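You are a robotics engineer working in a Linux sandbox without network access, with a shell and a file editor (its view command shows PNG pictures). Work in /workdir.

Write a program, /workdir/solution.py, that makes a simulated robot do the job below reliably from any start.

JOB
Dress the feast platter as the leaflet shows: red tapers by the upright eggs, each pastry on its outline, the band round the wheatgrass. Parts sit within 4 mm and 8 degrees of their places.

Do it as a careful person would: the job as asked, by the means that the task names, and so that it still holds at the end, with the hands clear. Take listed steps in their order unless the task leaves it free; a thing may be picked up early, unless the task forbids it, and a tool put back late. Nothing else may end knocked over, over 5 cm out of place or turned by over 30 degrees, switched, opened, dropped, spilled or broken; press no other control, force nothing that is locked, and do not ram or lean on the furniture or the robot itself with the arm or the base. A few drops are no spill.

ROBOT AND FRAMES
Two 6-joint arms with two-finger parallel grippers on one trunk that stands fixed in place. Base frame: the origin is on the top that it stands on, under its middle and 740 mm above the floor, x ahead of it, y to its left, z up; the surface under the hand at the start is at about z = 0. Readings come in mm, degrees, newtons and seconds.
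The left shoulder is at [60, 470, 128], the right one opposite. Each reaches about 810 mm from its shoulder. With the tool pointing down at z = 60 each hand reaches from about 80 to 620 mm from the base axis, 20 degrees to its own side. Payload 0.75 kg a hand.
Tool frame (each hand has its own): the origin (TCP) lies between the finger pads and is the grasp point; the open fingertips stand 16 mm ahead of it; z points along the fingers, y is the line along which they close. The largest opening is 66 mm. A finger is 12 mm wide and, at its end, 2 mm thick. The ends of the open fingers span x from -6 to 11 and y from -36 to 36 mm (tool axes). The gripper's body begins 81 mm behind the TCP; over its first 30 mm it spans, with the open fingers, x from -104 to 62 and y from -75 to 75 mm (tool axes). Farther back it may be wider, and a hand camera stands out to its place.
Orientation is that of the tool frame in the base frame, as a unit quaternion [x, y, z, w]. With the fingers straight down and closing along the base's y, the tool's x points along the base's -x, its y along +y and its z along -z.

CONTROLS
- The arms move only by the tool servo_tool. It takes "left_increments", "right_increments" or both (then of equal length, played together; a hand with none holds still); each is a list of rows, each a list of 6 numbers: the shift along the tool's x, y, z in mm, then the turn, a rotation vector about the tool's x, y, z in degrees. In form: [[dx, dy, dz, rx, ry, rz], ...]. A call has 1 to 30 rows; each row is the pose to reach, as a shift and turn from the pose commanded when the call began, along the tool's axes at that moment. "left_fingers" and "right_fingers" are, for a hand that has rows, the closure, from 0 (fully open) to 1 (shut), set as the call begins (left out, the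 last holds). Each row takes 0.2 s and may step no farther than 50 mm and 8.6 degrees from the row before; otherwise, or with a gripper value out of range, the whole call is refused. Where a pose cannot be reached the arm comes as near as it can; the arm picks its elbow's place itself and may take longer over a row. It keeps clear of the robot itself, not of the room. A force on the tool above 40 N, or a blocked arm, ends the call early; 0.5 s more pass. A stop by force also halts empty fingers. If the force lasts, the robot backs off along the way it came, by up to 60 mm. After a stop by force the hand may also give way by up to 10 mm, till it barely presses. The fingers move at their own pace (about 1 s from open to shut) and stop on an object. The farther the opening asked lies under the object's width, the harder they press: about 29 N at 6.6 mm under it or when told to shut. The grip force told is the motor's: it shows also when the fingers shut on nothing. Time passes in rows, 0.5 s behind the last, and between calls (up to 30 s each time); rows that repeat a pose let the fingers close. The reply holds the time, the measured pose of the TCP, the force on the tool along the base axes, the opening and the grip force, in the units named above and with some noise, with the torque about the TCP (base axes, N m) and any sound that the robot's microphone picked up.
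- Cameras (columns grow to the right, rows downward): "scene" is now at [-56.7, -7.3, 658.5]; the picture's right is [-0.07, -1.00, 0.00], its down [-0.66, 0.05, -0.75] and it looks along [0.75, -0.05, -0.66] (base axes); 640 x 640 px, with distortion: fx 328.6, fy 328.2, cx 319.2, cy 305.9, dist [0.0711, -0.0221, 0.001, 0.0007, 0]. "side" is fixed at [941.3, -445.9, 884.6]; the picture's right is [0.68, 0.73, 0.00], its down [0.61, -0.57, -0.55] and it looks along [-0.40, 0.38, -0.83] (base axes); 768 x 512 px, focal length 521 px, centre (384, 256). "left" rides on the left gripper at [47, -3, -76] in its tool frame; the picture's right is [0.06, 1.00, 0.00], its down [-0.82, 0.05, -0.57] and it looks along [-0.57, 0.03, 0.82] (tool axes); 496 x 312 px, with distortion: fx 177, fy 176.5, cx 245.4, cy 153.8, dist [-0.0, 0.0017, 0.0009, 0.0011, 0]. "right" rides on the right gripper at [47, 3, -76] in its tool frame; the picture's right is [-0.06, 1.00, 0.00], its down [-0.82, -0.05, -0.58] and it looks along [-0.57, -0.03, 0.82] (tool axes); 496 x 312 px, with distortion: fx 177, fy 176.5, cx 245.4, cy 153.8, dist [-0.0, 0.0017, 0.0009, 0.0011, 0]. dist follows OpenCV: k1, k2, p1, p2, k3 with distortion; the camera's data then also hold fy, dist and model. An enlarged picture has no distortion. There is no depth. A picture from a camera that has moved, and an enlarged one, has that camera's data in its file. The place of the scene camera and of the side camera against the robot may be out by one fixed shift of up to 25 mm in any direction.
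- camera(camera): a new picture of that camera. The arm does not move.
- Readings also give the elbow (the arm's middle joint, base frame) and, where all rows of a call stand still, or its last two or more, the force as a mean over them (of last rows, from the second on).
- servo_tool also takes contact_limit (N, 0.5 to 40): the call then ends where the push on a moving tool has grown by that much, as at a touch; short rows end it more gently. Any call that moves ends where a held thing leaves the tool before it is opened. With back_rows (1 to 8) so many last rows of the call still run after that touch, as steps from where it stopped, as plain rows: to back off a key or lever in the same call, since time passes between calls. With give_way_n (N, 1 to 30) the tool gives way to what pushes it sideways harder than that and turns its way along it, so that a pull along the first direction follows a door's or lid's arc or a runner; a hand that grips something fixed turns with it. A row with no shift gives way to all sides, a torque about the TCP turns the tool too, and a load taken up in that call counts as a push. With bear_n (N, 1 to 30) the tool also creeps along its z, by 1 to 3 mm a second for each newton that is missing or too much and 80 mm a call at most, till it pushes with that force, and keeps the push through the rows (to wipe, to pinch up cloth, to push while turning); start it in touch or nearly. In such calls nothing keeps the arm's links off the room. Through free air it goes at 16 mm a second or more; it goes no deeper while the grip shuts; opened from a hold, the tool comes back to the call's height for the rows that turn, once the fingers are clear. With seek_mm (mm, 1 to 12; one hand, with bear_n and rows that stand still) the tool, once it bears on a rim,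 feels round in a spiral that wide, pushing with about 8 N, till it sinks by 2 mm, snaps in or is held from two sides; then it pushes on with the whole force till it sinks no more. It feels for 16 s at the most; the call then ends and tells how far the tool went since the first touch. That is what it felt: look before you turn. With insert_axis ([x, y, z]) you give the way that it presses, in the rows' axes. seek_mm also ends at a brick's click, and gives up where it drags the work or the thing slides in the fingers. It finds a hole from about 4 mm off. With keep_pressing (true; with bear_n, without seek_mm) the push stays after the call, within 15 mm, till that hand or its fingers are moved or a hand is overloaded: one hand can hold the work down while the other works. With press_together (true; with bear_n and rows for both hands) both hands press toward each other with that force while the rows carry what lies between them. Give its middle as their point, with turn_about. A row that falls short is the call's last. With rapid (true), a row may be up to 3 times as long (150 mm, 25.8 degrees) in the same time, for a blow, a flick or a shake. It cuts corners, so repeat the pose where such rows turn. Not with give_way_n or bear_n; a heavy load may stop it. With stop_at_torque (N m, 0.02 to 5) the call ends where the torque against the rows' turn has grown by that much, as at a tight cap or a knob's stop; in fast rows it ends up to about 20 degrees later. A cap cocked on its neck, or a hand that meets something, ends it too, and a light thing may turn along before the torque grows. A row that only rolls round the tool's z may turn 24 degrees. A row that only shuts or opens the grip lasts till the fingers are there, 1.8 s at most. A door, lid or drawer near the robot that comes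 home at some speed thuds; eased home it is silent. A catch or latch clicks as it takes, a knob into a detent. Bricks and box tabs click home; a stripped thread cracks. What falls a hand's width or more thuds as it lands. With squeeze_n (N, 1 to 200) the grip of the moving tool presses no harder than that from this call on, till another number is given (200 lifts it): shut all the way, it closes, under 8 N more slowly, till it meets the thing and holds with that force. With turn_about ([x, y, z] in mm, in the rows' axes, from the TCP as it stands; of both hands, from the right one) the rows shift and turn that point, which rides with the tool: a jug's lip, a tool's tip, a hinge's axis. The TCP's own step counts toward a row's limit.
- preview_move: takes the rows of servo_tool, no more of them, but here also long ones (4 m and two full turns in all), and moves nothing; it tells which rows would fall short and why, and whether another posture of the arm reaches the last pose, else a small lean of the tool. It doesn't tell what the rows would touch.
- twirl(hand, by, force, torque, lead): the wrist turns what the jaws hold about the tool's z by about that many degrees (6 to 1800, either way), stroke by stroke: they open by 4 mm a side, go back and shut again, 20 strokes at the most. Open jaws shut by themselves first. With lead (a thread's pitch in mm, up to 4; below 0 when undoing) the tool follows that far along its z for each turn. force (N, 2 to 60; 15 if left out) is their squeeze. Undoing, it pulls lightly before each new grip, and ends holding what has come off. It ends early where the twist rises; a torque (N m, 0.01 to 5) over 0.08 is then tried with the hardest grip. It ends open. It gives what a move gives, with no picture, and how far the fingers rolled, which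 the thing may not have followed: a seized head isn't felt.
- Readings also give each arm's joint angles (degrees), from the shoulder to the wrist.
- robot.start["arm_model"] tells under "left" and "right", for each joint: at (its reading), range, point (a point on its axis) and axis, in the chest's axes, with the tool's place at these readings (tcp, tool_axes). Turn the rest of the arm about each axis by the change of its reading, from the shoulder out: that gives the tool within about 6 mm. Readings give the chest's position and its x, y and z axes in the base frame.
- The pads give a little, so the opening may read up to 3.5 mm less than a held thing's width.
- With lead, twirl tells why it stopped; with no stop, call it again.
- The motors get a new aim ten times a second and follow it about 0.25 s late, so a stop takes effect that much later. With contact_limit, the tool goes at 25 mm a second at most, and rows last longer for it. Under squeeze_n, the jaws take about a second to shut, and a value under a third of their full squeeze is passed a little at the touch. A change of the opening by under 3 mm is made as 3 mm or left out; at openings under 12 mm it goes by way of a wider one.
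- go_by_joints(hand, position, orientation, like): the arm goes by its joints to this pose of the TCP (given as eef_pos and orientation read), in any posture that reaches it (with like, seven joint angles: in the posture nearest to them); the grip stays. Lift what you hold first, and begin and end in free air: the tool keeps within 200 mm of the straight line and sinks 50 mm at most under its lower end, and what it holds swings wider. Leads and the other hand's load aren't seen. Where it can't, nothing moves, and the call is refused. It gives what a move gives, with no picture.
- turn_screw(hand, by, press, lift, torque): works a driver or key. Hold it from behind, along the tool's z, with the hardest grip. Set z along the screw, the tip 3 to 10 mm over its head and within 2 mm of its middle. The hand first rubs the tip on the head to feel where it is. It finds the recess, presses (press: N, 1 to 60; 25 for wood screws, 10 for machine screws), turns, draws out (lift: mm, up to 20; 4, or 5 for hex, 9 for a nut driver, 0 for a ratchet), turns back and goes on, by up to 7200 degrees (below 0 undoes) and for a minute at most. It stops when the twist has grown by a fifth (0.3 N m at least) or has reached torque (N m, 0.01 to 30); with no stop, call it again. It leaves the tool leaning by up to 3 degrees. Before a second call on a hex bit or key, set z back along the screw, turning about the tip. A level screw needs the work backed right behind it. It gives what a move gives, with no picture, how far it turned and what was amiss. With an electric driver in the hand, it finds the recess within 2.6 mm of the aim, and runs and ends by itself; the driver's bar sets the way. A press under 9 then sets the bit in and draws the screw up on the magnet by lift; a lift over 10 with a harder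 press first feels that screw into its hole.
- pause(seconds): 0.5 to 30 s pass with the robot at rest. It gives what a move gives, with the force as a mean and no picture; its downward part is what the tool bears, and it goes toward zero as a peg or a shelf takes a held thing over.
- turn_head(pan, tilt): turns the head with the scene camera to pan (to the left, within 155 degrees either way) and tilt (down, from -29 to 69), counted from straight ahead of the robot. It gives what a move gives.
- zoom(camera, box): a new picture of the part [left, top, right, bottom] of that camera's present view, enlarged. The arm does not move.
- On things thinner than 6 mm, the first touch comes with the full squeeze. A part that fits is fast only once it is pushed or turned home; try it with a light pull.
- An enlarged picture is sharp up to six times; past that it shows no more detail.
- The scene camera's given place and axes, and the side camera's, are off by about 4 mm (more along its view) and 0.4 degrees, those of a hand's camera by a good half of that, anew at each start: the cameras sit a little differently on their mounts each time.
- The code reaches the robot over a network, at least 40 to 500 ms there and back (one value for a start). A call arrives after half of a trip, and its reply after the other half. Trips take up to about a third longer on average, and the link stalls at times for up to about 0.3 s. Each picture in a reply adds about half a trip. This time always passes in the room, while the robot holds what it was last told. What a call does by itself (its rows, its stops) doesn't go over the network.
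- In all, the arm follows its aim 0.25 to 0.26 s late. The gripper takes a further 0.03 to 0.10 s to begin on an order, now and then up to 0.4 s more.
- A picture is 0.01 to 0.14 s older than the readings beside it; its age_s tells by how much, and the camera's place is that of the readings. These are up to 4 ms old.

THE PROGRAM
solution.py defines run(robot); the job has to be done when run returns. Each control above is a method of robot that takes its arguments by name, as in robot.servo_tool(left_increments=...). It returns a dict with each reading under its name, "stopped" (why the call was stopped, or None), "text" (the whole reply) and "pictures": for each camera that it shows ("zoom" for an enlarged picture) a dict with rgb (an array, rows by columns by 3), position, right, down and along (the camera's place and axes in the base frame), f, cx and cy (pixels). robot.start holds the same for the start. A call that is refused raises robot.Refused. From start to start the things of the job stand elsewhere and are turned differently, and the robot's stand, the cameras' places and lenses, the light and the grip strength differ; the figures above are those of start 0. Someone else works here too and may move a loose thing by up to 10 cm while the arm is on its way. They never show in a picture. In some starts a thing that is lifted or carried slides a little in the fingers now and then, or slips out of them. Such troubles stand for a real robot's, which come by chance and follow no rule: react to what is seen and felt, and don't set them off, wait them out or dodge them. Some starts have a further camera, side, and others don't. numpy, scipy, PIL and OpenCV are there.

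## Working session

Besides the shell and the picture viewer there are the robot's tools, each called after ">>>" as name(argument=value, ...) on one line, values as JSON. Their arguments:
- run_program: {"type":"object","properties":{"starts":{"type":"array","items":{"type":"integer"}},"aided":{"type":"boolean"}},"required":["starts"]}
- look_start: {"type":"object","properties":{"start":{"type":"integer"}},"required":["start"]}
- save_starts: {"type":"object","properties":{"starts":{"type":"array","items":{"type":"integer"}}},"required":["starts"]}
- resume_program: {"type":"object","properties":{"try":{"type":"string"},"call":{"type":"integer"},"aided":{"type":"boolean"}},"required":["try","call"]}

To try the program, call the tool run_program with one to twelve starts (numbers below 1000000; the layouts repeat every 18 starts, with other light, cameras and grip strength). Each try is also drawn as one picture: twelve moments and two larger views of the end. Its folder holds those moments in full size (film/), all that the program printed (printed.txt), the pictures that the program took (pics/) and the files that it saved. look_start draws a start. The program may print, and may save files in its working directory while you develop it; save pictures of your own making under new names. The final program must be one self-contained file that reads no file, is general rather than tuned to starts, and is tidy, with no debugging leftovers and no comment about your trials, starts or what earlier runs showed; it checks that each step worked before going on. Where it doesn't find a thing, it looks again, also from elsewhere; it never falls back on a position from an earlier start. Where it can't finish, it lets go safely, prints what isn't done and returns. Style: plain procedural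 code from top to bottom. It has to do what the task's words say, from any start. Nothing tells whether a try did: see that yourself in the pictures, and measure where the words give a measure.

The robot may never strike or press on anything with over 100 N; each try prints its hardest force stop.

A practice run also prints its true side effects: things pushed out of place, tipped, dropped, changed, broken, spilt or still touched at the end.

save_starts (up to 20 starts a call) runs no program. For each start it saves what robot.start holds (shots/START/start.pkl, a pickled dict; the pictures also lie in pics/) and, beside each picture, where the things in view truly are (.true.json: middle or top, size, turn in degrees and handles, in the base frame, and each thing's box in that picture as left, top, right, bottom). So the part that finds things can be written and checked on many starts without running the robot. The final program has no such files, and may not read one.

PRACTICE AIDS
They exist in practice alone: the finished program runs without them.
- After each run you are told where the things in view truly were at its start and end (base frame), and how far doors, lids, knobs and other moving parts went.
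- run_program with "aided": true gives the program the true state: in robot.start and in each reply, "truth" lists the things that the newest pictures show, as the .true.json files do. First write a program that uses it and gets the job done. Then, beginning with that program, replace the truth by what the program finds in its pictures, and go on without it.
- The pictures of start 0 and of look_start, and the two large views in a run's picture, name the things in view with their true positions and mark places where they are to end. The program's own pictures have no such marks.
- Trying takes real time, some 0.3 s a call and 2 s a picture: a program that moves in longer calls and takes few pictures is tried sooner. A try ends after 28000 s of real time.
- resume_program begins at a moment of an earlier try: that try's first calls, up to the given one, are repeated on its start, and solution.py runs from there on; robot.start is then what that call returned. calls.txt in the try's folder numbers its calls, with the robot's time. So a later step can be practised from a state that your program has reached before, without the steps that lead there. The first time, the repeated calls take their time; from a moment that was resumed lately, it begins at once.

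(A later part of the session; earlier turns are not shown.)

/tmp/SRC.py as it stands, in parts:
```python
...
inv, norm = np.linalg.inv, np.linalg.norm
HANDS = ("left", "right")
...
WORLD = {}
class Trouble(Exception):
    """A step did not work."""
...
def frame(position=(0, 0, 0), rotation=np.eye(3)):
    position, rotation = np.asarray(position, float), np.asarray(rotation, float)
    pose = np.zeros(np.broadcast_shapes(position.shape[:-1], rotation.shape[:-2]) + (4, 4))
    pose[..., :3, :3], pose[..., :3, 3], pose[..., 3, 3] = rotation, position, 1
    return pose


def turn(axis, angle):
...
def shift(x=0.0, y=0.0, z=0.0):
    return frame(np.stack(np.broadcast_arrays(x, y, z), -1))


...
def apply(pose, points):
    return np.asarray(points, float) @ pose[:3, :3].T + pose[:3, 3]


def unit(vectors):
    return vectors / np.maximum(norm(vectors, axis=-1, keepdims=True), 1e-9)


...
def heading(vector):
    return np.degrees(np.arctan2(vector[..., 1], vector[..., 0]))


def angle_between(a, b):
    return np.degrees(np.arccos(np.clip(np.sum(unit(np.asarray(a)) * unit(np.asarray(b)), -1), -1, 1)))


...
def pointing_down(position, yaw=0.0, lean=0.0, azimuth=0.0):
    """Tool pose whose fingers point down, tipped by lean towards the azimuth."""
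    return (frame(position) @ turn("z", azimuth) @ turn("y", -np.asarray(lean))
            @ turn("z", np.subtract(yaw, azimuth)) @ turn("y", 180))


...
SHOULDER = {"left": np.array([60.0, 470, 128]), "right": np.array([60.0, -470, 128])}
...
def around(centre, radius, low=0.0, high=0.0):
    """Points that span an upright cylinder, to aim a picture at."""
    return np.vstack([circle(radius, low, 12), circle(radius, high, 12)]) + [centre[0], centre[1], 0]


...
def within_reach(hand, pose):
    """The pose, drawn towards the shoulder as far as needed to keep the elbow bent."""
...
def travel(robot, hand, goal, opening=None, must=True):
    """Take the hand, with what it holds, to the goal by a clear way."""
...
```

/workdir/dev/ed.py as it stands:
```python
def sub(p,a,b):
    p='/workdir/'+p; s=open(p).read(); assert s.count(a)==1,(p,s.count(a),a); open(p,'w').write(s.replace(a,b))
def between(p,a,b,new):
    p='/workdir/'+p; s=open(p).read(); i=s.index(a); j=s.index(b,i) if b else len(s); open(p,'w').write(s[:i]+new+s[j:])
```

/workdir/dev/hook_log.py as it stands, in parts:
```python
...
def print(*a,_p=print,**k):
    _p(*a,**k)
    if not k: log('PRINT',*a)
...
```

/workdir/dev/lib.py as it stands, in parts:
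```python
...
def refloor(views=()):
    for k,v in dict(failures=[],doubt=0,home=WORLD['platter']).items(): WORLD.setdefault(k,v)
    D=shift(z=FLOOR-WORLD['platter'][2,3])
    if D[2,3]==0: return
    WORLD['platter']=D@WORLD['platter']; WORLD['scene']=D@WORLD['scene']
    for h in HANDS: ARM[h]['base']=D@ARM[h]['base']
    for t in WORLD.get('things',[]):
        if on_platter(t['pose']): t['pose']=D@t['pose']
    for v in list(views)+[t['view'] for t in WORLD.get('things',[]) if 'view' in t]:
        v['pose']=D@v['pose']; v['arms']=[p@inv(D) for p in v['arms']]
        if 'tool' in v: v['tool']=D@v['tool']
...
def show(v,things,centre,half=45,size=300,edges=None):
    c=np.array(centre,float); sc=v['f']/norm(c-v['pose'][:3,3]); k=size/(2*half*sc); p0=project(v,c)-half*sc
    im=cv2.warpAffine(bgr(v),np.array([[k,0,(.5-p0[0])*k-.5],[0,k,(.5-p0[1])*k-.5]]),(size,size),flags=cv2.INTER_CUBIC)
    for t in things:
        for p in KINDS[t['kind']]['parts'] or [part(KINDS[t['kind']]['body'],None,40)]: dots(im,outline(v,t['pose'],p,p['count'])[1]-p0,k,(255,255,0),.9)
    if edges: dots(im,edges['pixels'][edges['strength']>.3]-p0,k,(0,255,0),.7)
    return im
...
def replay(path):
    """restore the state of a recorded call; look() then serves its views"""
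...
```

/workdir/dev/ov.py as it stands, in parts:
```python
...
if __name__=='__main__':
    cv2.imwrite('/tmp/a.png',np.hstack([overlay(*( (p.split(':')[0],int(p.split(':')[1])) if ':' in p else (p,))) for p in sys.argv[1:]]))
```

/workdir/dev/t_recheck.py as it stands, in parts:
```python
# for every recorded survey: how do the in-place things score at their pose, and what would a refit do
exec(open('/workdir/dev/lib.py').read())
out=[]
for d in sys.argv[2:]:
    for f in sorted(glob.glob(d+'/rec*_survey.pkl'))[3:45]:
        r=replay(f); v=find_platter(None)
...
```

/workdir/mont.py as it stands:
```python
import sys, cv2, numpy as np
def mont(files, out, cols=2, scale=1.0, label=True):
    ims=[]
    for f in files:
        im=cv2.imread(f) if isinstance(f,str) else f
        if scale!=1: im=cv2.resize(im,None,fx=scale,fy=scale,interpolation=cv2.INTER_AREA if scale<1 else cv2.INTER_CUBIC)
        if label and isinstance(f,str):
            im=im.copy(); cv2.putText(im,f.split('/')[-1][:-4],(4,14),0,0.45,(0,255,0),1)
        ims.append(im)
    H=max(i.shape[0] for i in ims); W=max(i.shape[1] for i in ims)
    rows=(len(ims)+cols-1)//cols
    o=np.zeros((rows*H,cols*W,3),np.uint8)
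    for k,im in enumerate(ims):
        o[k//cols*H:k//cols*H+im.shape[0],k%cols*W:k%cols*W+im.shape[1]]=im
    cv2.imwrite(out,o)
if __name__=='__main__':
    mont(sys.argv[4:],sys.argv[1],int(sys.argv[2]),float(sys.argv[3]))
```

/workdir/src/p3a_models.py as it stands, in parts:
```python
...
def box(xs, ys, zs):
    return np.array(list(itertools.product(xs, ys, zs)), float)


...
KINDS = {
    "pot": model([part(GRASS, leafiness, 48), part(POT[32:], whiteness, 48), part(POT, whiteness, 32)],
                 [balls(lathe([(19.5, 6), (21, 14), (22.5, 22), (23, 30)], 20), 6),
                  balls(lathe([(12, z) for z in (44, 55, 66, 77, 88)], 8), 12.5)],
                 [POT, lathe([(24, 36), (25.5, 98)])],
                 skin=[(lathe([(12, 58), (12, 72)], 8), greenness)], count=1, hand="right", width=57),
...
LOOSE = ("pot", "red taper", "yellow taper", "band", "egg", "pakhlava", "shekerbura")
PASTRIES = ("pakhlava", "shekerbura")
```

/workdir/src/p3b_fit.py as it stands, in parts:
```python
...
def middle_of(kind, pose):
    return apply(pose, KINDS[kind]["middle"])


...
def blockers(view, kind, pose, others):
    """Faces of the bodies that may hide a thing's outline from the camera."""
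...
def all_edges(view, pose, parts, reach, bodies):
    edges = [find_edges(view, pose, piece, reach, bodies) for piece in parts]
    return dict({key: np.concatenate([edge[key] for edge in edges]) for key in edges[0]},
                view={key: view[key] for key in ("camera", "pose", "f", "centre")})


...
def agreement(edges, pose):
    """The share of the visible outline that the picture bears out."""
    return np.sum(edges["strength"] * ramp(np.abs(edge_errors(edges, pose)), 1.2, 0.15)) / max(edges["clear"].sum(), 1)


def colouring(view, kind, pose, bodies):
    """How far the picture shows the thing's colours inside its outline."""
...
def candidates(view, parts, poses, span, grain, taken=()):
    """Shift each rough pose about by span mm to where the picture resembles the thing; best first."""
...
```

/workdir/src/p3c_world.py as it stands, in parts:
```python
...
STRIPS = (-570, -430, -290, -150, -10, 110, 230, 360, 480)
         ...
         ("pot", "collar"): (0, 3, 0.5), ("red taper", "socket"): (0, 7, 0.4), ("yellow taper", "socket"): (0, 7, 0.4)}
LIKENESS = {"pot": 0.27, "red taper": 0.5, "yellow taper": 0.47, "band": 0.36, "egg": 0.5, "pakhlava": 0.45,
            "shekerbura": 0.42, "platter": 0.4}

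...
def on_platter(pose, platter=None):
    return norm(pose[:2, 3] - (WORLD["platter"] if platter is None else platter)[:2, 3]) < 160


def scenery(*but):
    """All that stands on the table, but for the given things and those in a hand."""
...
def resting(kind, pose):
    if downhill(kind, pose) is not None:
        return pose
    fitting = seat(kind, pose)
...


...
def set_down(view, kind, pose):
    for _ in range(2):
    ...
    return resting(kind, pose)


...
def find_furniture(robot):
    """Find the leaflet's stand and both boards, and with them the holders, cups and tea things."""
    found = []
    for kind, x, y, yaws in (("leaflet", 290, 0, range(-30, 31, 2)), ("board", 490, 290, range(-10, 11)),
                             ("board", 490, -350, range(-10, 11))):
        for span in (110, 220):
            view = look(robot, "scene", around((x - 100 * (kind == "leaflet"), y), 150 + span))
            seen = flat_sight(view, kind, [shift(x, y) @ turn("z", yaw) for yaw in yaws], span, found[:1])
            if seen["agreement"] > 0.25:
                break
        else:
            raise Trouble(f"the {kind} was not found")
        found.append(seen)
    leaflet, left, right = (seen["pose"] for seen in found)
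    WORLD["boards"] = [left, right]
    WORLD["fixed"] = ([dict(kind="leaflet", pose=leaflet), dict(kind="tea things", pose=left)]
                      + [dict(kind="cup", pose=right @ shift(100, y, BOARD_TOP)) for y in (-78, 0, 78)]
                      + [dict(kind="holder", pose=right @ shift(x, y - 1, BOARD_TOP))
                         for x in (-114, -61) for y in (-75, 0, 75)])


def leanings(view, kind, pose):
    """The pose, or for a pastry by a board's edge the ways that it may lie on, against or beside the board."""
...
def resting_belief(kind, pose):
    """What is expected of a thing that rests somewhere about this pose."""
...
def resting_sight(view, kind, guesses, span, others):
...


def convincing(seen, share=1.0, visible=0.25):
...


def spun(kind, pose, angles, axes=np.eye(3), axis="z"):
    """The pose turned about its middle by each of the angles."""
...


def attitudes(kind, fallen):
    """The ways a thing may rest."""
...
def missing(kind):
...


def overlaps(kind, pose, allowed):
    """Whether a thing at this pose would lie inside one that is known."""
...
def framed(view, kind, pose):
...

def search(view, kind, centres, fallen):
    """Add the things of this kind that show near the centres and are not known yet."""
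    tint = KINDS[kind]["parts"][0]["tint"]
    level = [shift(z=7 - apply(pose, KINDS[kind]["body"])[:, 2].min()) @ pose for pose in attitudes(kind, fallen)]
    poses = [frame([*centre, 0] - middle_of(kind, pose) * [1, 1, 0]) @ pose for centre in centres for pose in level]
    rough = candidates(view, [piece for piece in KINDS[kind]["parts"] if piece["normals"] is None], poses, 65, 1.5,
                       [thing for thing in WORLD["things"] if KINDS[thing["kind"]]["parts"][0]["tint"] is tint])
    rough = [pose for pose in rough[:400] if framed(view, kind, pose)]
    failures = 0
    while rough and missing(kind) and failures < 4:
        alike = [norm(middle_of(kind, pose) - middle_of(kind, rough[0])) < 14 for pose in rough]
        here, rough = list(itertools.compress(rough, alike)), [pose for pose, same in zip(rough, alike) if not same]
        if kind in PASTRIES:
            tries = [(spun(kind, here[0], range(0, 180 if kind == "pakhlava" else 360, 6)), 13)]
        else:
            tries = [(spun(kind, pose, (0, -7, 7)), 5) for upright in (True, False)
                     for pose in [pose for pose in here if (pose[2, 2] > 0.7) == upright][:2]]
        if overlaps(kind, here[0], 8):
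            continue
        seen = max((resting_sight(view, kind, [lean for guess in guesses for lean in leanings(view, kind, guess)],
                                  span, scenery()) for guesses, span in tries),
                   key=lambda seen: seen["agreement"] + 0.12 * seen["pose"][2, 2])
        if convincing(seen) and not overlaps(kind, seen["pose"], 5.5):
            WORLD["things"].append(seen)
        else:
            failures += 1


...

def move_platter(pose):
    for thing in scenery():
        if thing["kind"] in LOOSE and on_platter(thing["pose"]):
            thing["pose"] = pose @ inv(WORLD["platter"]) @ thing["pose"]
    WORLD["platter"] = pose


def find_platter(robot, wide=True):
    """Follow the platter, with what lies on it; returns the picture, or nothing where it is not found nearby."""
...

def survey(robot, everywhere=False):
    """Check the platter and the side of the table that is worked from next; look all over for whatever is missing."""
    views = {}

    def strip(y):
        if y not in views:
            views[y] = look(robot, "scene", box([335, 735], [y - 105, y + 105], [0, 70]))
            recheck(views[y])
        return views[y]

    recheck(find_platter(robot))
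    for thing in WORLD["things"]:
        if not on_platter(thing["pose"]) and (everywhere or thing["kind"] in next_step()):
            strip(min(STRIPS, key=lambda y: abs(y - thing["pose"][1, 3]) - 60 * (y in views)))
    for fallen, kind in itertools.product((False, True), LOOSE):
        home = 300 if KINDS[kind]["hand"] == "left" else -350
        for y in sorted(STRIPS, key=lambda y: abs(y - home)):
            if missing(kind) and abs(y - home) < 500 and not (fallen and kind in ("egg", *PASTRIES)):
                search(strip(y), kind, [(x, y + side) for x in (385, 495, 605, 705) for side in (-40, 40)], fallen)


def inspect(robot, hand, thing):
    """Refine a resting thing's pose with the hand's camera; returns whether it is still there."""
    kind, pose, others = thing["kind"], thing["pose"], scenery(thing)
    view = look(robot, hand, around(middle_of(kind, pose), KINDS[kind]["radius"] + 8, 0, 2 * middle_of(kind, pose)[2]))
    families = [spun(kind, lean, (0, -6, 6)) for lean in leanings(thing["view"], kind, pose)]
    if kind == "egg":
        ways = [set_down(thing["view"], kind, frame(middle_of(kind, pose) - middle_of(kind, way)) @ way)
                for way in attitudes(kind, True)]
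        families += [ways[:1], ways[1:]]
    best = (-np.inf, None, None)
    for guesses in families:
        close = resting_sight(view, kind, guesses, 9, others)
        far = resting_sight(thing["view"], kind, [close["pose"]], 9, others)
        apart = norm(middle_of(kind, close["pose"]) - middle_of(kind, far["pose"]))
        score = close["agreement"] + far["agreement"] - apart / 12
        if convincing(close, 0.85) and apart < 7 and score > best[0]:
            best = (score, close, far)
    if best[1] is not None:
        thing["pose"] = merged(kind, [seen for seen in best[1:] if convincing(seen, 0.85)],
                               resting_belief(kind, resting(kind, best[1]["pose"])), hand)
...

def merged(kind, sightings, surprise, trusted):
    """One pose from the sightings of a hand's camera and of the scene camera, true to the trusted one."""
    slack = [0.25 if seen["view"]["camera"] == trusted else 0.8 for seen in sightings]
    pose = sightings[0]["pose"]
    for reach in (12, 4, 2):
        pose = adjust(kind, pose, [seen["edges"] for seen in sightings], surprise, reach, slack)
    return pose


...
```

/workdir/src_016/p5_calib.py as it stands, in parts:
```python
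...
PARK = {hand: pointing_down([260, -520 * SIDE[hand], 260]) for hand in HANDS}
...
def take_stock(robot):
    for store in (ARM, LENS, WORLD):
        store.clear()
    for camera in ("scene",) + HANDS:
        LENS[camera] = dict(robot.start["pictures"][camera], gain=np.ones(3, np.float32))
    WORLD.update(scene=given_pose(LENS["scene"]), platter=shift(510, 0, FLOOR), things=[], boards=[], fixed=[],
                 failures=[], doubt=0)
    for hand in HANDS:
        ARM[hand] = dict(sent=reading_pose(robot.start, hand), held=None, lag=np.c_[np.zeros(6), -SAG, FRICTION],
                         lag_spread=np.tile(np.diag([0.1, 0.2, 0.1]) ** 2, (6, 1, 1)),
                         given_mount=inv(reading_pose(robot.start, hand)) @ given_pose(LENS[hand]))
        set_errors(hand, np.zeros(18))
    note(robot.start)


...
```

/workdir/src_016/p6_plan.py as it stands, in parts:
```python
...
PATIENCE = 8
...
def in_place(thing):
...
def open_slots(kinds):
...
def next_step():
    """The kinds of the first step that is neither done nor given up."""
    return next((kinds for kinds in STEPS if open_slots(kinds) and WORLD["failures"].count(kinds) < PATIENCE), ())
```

```bash
cd /workdir; cat > /tmp/e.py <<'E'
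exec(open('/workdir/dev/ed.py').read())
p='src/p3c_world.py'
between(p,"def search(","def move_platter",'''def admit(seen):
    """Add a sighting to the things known, unless it is weak, lies inside another or has proved false before."""
    kind, pose = seen["kind"], seen["pose"]
    false = any(kind == its and norm(middle_of(kind, pose) - place) < 9 for its, place in WORLD["mirages"])
    if not missing(kind) or not convincing(seen) or false or overlaps(kind, pose, 5.5):
        return False
    WORLD["things"].append(seen)
    return True


def search(view, kind, centres, fallen):
    """Add the things of this kind that show near the centres and are not known yet."""
    tint = KINDS[kind]["parts"][0]["tint"]
    level = [shift(z=7 - apply(pose, KINDS[kind]["body"])[:, 2].min()) @ pose for pose in attitudes(kind, fallen)]
    poses = [frame([*centre, 0] - middle_of(kind, pose) * [1, 1, 0]) @ pose for centre in centres for pose in level]
    rough = candidates(view, [piece for piece in KINDS[kind]["parts"] if piece["normals"] is None], poses, 65, 1.5,
                       [thing for thing in WORLD["things"] if KINDS[thing["kind"]]["parts"][0]["tint"] is tint])
    rough = [pose for pose in rough[:400] if framed(view, kind, pose)]
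    failures = 0
    while rough and missing(kind) and failures < 4:
        alike = [norm(middle_of(kind, pose) - middle_of(kind, rough[0])) < 14 for pose in rough]
        here, rough = list(itertools.compress(rough, alike)), [pose for pose, same in zip(rough, alike) if not same]
        if kind in PASTRIES:
            tries = [(spun(kind, here[0], range(0, 180 if kind == "pakhlava" else 360, 6)), 13)]
        else:
            tries = [(spun(kind, pose, (0, -7, 7)), 5) for upright in (True, False)
                     for pose in [pose for pose in here if (pose[2, 2] > 0.7) == upright][:2]]
        if not overlaps(kind, here[0], 8):
            sightings = [resting_sight(view, kind, [lean for guess in guesses for lean in leanings(view, kind, guess)],
                                       span, scenery()) for guesses, span in tries]
            failures += not admit(max(sightings, key=lambda seen: seen["agreement"] + 0.12 * seen["pose"][2, 2]))


def forget(thing):
    WORLD["things"] = [other for other in WORLD["things"] if other is not thing]


def recheck(view):
    """Confirm, follow or forget each known thing that the picture should show.

    What was once seen to sit in its fitting on the platter stays there as long as its colours show.
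    """
    for thing in [thing for thing in scenery() if thing["kind"] in LOOSE]:
        kind, pose, others = thing["kind"], thing["pose"], scenery(thing)
        bodies = blockers(view, kind, pose, others)
        edges = framed(view, kind, pose) and all_edges(view, pose, KINDS[kind]["parts"], 1.2, bodies)
        if not edges or edges["clear"].mean() < 0.3:
            continue
        borne, thing["view"] = agreement(edges, pose), view
        shows = on_platter(pose) and colouring(view, kind, pose, bodies) > 0.5
        if borne < 1.3 * LIKENESS[kind] and not (shows and thing.get("seated")):
            seen = resting_sight(view, kind, spun(kind, pose, (0, -6, 6)), 8, others)
            if convincing(seen, 0.9) and seen["agreement"] > borne + 0.12:
                thing.update(seen)
            elif borne < 0.55 * LIKENESS[kind] and edges["clear"].mean() > 0.45 and not (shows and in_place(thing)):
                forget(thing)
        thing["seated"] = kind not in PASTRIES and in_place(thing)


''')
between(p,"def survey(","def merged",'''def survey(robot, everywhere=False):
    """Check the platter and the side of the table that is worked from next; look all over for whatever is missing."""
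    views, boards = {}, np.mean([board[0, 3] for board in WORLD["boards"]])

    def strip(x, y):
        if (x, y) not in views:
            views[x, y] = look(robot, "scene", box([x - 200, x + 200], [y - 105, y + 105], [0, 70]))
            recheck(views[x, y])
        return views[x, y]

    view = find_platter(robot)
    recheck(view)
    for kind, slot in open_slots(filter(missing, LOOSE)):
        admit(resting_sight(view, kind, [WORLD["platter"] @ slot], 0, scenery()))
    for thing in WORLD["things"]:
        if not on_platter(thing["pose"]) and (everywhere or thing["kind"] in next_step()):
            x = boards + (35 if thing["pose"][0, 3] > boards - 135 else -130)
            strip(x, min(STRIPS, key=lambda y: abs(y - thing["pose"][1, 3]) - 60 * ((x, y) in views)))
    for (x, fallen), kind in itertools.product(((35, False), (35, True), (-130, True)), LOOSE):
        home = 300 if KINDS[kind]["hand"] == "left" else -350
        for y in sorted(STRIPS, key=lambda y: abs(y - home)):
            if missing(kind) and abs(y - home) < 500 and (everywhere or kind in next_step() or not fallen):
                search(strip(boards + x, y), kind, box(boards + x + np.array([-150, -40, 70, 170]), [y - 40, y + 40],
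                                                       [0])[:, :2], fallen)


def look_around(robot, kind):
    """Search from above with the hands' cameras for what the scene camera does not show."""
    home = 300 if KINDS[kind]["hand"] == "left" else -350
    for y, x in itertools.product(sorted(range(-460, 430, 220), key=lambda y: abs(y - home))[:4], (120, -100)):
        hand, spot = HANDS[y < 0], np.array([WORLD["home"][0, 3] + x, y, 0])
        outward = unit((spot - SHOULDER[hand]) * [1, 1, 0])
        above = within_reach(hand, pointing_down(spot - 130 * outward + [0, 0, 210], heading(outward)))
        if missing(kind) and travel(robot, hand, above, must=False):
            search(look(robot, hand, around(spot, 150)), kind, box(*(spot[:2, None] + [-55, 55]), [0])[:, :2], True)
            travel(robot, hand, PARK[hand])


def inspect(robot, hand, thing):
    """Refine a resting thing's pose with the hand's camera; trouble where it is not there."""
    kind, pose, others = thing["kind"], thing["pose"], scenery(thing)
    view = look(robot, hand, around(middle_of(kind, pose), KINDS[kind]["radius"] + 8, 0, 2 * middle_of(kind, pose)[2]))
    families = [spun(kind, lean, (0, -6, 6)) for way in spun(kind, pose, (0, 180)[:1 + (kind == "shekerbura")])
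                for lean in leanings(thing["view"], kind, way)]
    if kind == "egg":
        ways = [set_down(thing["view"], kind, frame(middle_of(kind, pose) - middle_of(kind, way)) @ way)
                for way in attitudes(kind, True)]
        families += [ways[:1], ways[1:]]
    best = (-np.inf, None, None)
    for guesses in families:
        close = resting_sight(view, kind, guesses, 9, others)
        far = resting_sight(thing["view"], kind, [close["pose"]], 9, others)
        apart = norm(middle_of(kind, close["pose"]) - middle_of(kind, far["pose"]))
        score = close["agreement"] + far["agreement"] - apart / 12
        if convincing(close, 0.85) and apart < 7 and score > best[0]:
            best = (score, close, far)
    if best[1] is None:
        forget(thing)
        WORLD["mirages"].append((kind, middle_of(kind, pose)))
        raise Trouble(f"the {kind} is no longer where it was")
    thing["pose"] = merged(kind, [seen for seen in best[1:] if convincing(seen, 0.85)],
                           resting_belief(kind, resting(kind, best[1]["pose"])), hand)


''')
sub('src/p5_calib.py',"failures=[], doubt=0)","mirages=[], abandoned=[], doubt=0, step=(), finished=False)")
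sub('src/p6_plan.py','''open_slots(kinds) and WORLD["failures"].count(kinds) < PATIENCE), ())''','''open_slots(kinds) and kinds not in WORLD["abandoned"]), ())''')
sub('dev/lib.py',"dict(failures=[],doubt=0,","dict(mirages=[],abandoned=[],doubt=0,")
E
python /tmp/e.py; cat > dev/t_survey.py <<'E'
# first survey of each run from scratch, against truth
exec(open('/workdir/dev/lib.py').read())
for d in sys.argv[1:]:
    r=replay(sorted(glob.glob(d+'/rec*_survey.pkl'))[0]); t0=time.time(); n=[0]
    keep=look
    def look(*a,**k): n[0]+=1; return keep(*a,**k)
    survey(None,True); out=[]
    for t in WORLD['things']:
        if on_platter(t['pose']): out.append('PLATTER '+t['kind'])
        if t['kind']=='shekerbura' or t['pose'][2,2]<.99 and t['kind']=='pakhlava': out.append('%s %s y%.0f t%.0f a%.2f'%(t['kind'][:3],t['pose'][:2,3].round(),heading(t['pose'][:3,0]),angle_between(t['pose'][:3,2],[0,0,1]),t['agreement']))
    print(d[-7:],'%.0fs'%(time.time()-t0),n,{k:missing(k) for k in LOOSE if missing(k)},' | '.join(out),flush=True)
E
(python dev/t_survey.py runs/016_start{0,2,4,5,6,7} & python dev/t_survey.py runs/016_start{8,9,10,11,12,13} runs/015_start3; wait)
```

```text
_start8 7s [5] {} she [659. 284.] y9 t0 a0.87 | she [554. 364.] y-66 t0 a0.83 | she [609. 180.] y80 t1 a0.81
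_start0 7s [5] {} she [663. 349.] y-75 t0 a0.84 | she [572. 291.] y171 t0 a0.77 | she [679. 175.] y16 t0 a0.90
_start2 7s [5] {} she [578. 353.] y4 t0 a0.80 | she [602. 269.] y90 t0 a0.79 | she [627. 192.] y11 t1 a0.88
_start9 8s [8] {} PLATTER pakhlava | she [593. 368.] y90 t0 a0.80 | she [658. 299.] y142 t12 a0.75 | she [576. 256.] y-5 t0 a0.76
_start4 6s [5] {} she [588. 284.] y89 t0 a0.83 | she [679. 331.] y0 t0 a0.82 | she [599. 215.] y155 t1 a0.79
start10 6s [5] {} she [603. 284.] y-13 t0 a0.77 | she [626. 355.] y92 t0 a0.84 | she [704. 207.] y-19 t9 a0.44
_start5 7s [5] {} pak [657. 372.] y140 t18 a0.55 | she [683. 281.] y-27 t1 a0.76 | she [604. 290.] y90 t0 a0.75 | she [604. 215.] y90 t0 a0.76
_start6 7s [5] {} she [629. 295.] y-8 t1 a0.80 | she [678. 378.] y71 t10 a0.76 | she [695. 248.] y-6 t0 a0.80
start11 16s [14] {'pot': 1} she [607. 331.] y89 t0 a0.86 | she [607. 256.] y89 t0 a0.82 | she [658. 405.] y-128 t16 a0.69
_start7 6s [5] {} she [637. 407.] y86 t0 a0.80 | she [612. 346.] y71 t10 a0.77 | she [598. 239.] y-146 t17 a0.66
start12 6s [5] {} she [688. 315.] y121 t0 a0.85 | she [571. 309.] y-133 t0 a0.77 | she [633. 216.] y-11 t25 a0.66
start13 7s [5] {} she [687. 324.] y-86 t0 a0.84 | she [550. 263.] y-179 t0 a0.75 | she [675. 239.] y180 t0 a0.80
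_start3 6s [5] {} she [626. 355.] y36 t1 a0.83 | she [700. 226.] y-52 t0 a0.85 | she [595. 197.] y87 t0 a0.80
```

```bash
cd /workdir; grep -m3 survey runs/016_start11/log.txt; cat > /tmp/t.py <<'E'
exec(open('/workdir/dev/lib.py').read())
r=replay('runs/016_start9/rec0010_survey.pkl'); survey(None,True)
t=[t for t in WORLD['things'] if on_platter(t['pose'])][0]; print(t['pose'][:3,3],t['agreement'],t['colouring'],t['visible'])
a=show(t['view'],[t],t['pose'][:3,3],80,480,t['edges'])
tr=[x for x in r['truth'] if 'pakh' in x['name']]; print([(x['centre'],x['tilt'],x['yaw']) for x in tr])
v=look(None,'scene',np.array([[535,230,30.]])); kind='pakhlava'
best=[]
for yaw in range(0,180,6):
  for p in leanings(v,kind,shift(655,178,5)@turn('z',yaw)): best.append(p)
s=resting_sight(v,kind,best,13,scenery()); print(s['agreement'],s['colouring'],s['pose'][:3,3],angle_between(s['pose'][:3,2],[0,0,1]))
b=show(v,[s],s['pose'][:3,3],60,480,s['edges'])
r=replay('runs/016_start11/rec0010_survey.pkl'); tr=[x for x in r['truth'] if 'pot' in x['name']][0]; c=np.array(tr['centre'])+r['off']; v=look(None,'scene',c[None]); 
s=resting_sight(v,'pot',[shift(*c[:2],10)],9,scenery()); print(tr,s['agreement'],s['colouring'],s['visible'])
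cv2.imwrite('/tmp/a.png',np.hstack([a,b,show(v,[s],c,90,480,s['edges'])]))
E
python /tmp/t.py
```

```text
  13/  9   11s survey missing {} | 
  39/ 24   67s survey missing {} | 
  62/ 36  118s survey missing {} | 
[351.8  13.4   5.1] 0.4525769912496505 1.0 0.33653846153846156
[([414.0, 217.0, 24.0], 0, 169.0), ([400.0, 280.0, 24.0], 0, 180.0), ([653.0, 178.0, 21.0], 27, 84.0), ([497.0, 205.0, 24.0], 0, 180.0)]
0.30838470613848573 0.6546662 [645.3 191.6   6.9] 19.872402220906828
{'name': 'wheatgrass pot', 'centre': [677.0, -384.0, 49.0], 'size': [57.0, 57.0, 98.0], 'yaw': 172.0, 'tilt': 0, 'foot_top_z': [0.0, 98.0]} 0.40515526707632893 1.0 0.96875
```

View /tmp/a.png

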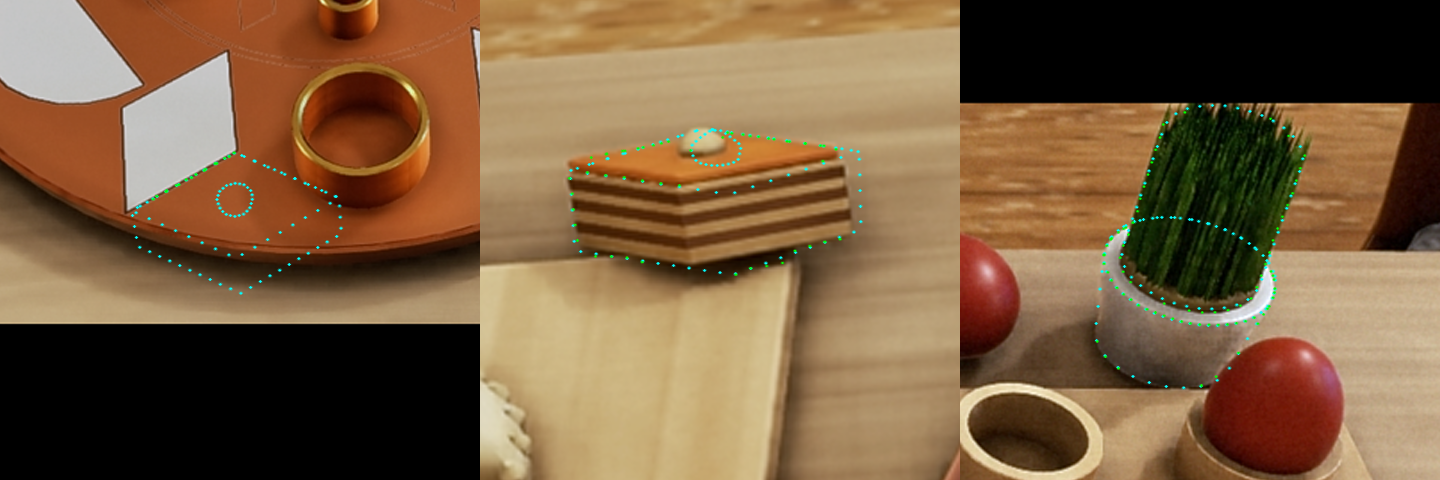

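```bash
cd /workdir && wc -l src/*.py && ls dev runs | head -100
```

```text
  293 src/p1_base.py
  194 src/p2_see.py
  173 src/p3a_models.py
  202 src/p3b_fit.py
  361 src/p3c_world.py
  149 src/p4_move.py
   84 src/p5_calib.py
  196 src/p6_plan.py
  343 src/p7_act.py
 1995 total
dev:
base.py
brief.sh
collect1.py
ctx.sh
ed.py
errfit.py
evalrun.py
expA.py
expB.py
expC.py
hook_collect.py
hook_log.py
hook_settle.py
hook_short.py
hook_survey.py
lib.py
ov.py
plot.py
recs.py
seg.sh
shape.py
t_held.py
t_inspect.py
t_plan.py
t_recheck.py
t_search.py
t_survey.py
viz.py
worlds.pkl
worlds18.pkl

runs:
002_start2
003_start2
003_start3
003_start7
004_start2
004_start7
005_start2
006_start0
006_start1
007_start2
008_start4
009_start11
009_start13
009_start15
009_start17
009_start3
009_start5
009_start6
009_start7
009_start8
009_start9
010_start10
010_start12
010_start14
010_start16
010_start2
010_start4
011_start0
011_start1
012_start0
012_start1
013_start0
014_start0
014_start1
015_start3
016_start0
016_start10
016_start11
016_start12
016_start13
016_start2
016_start4
016_start5
016_start6
016_start7
016_start8
016_start9
```

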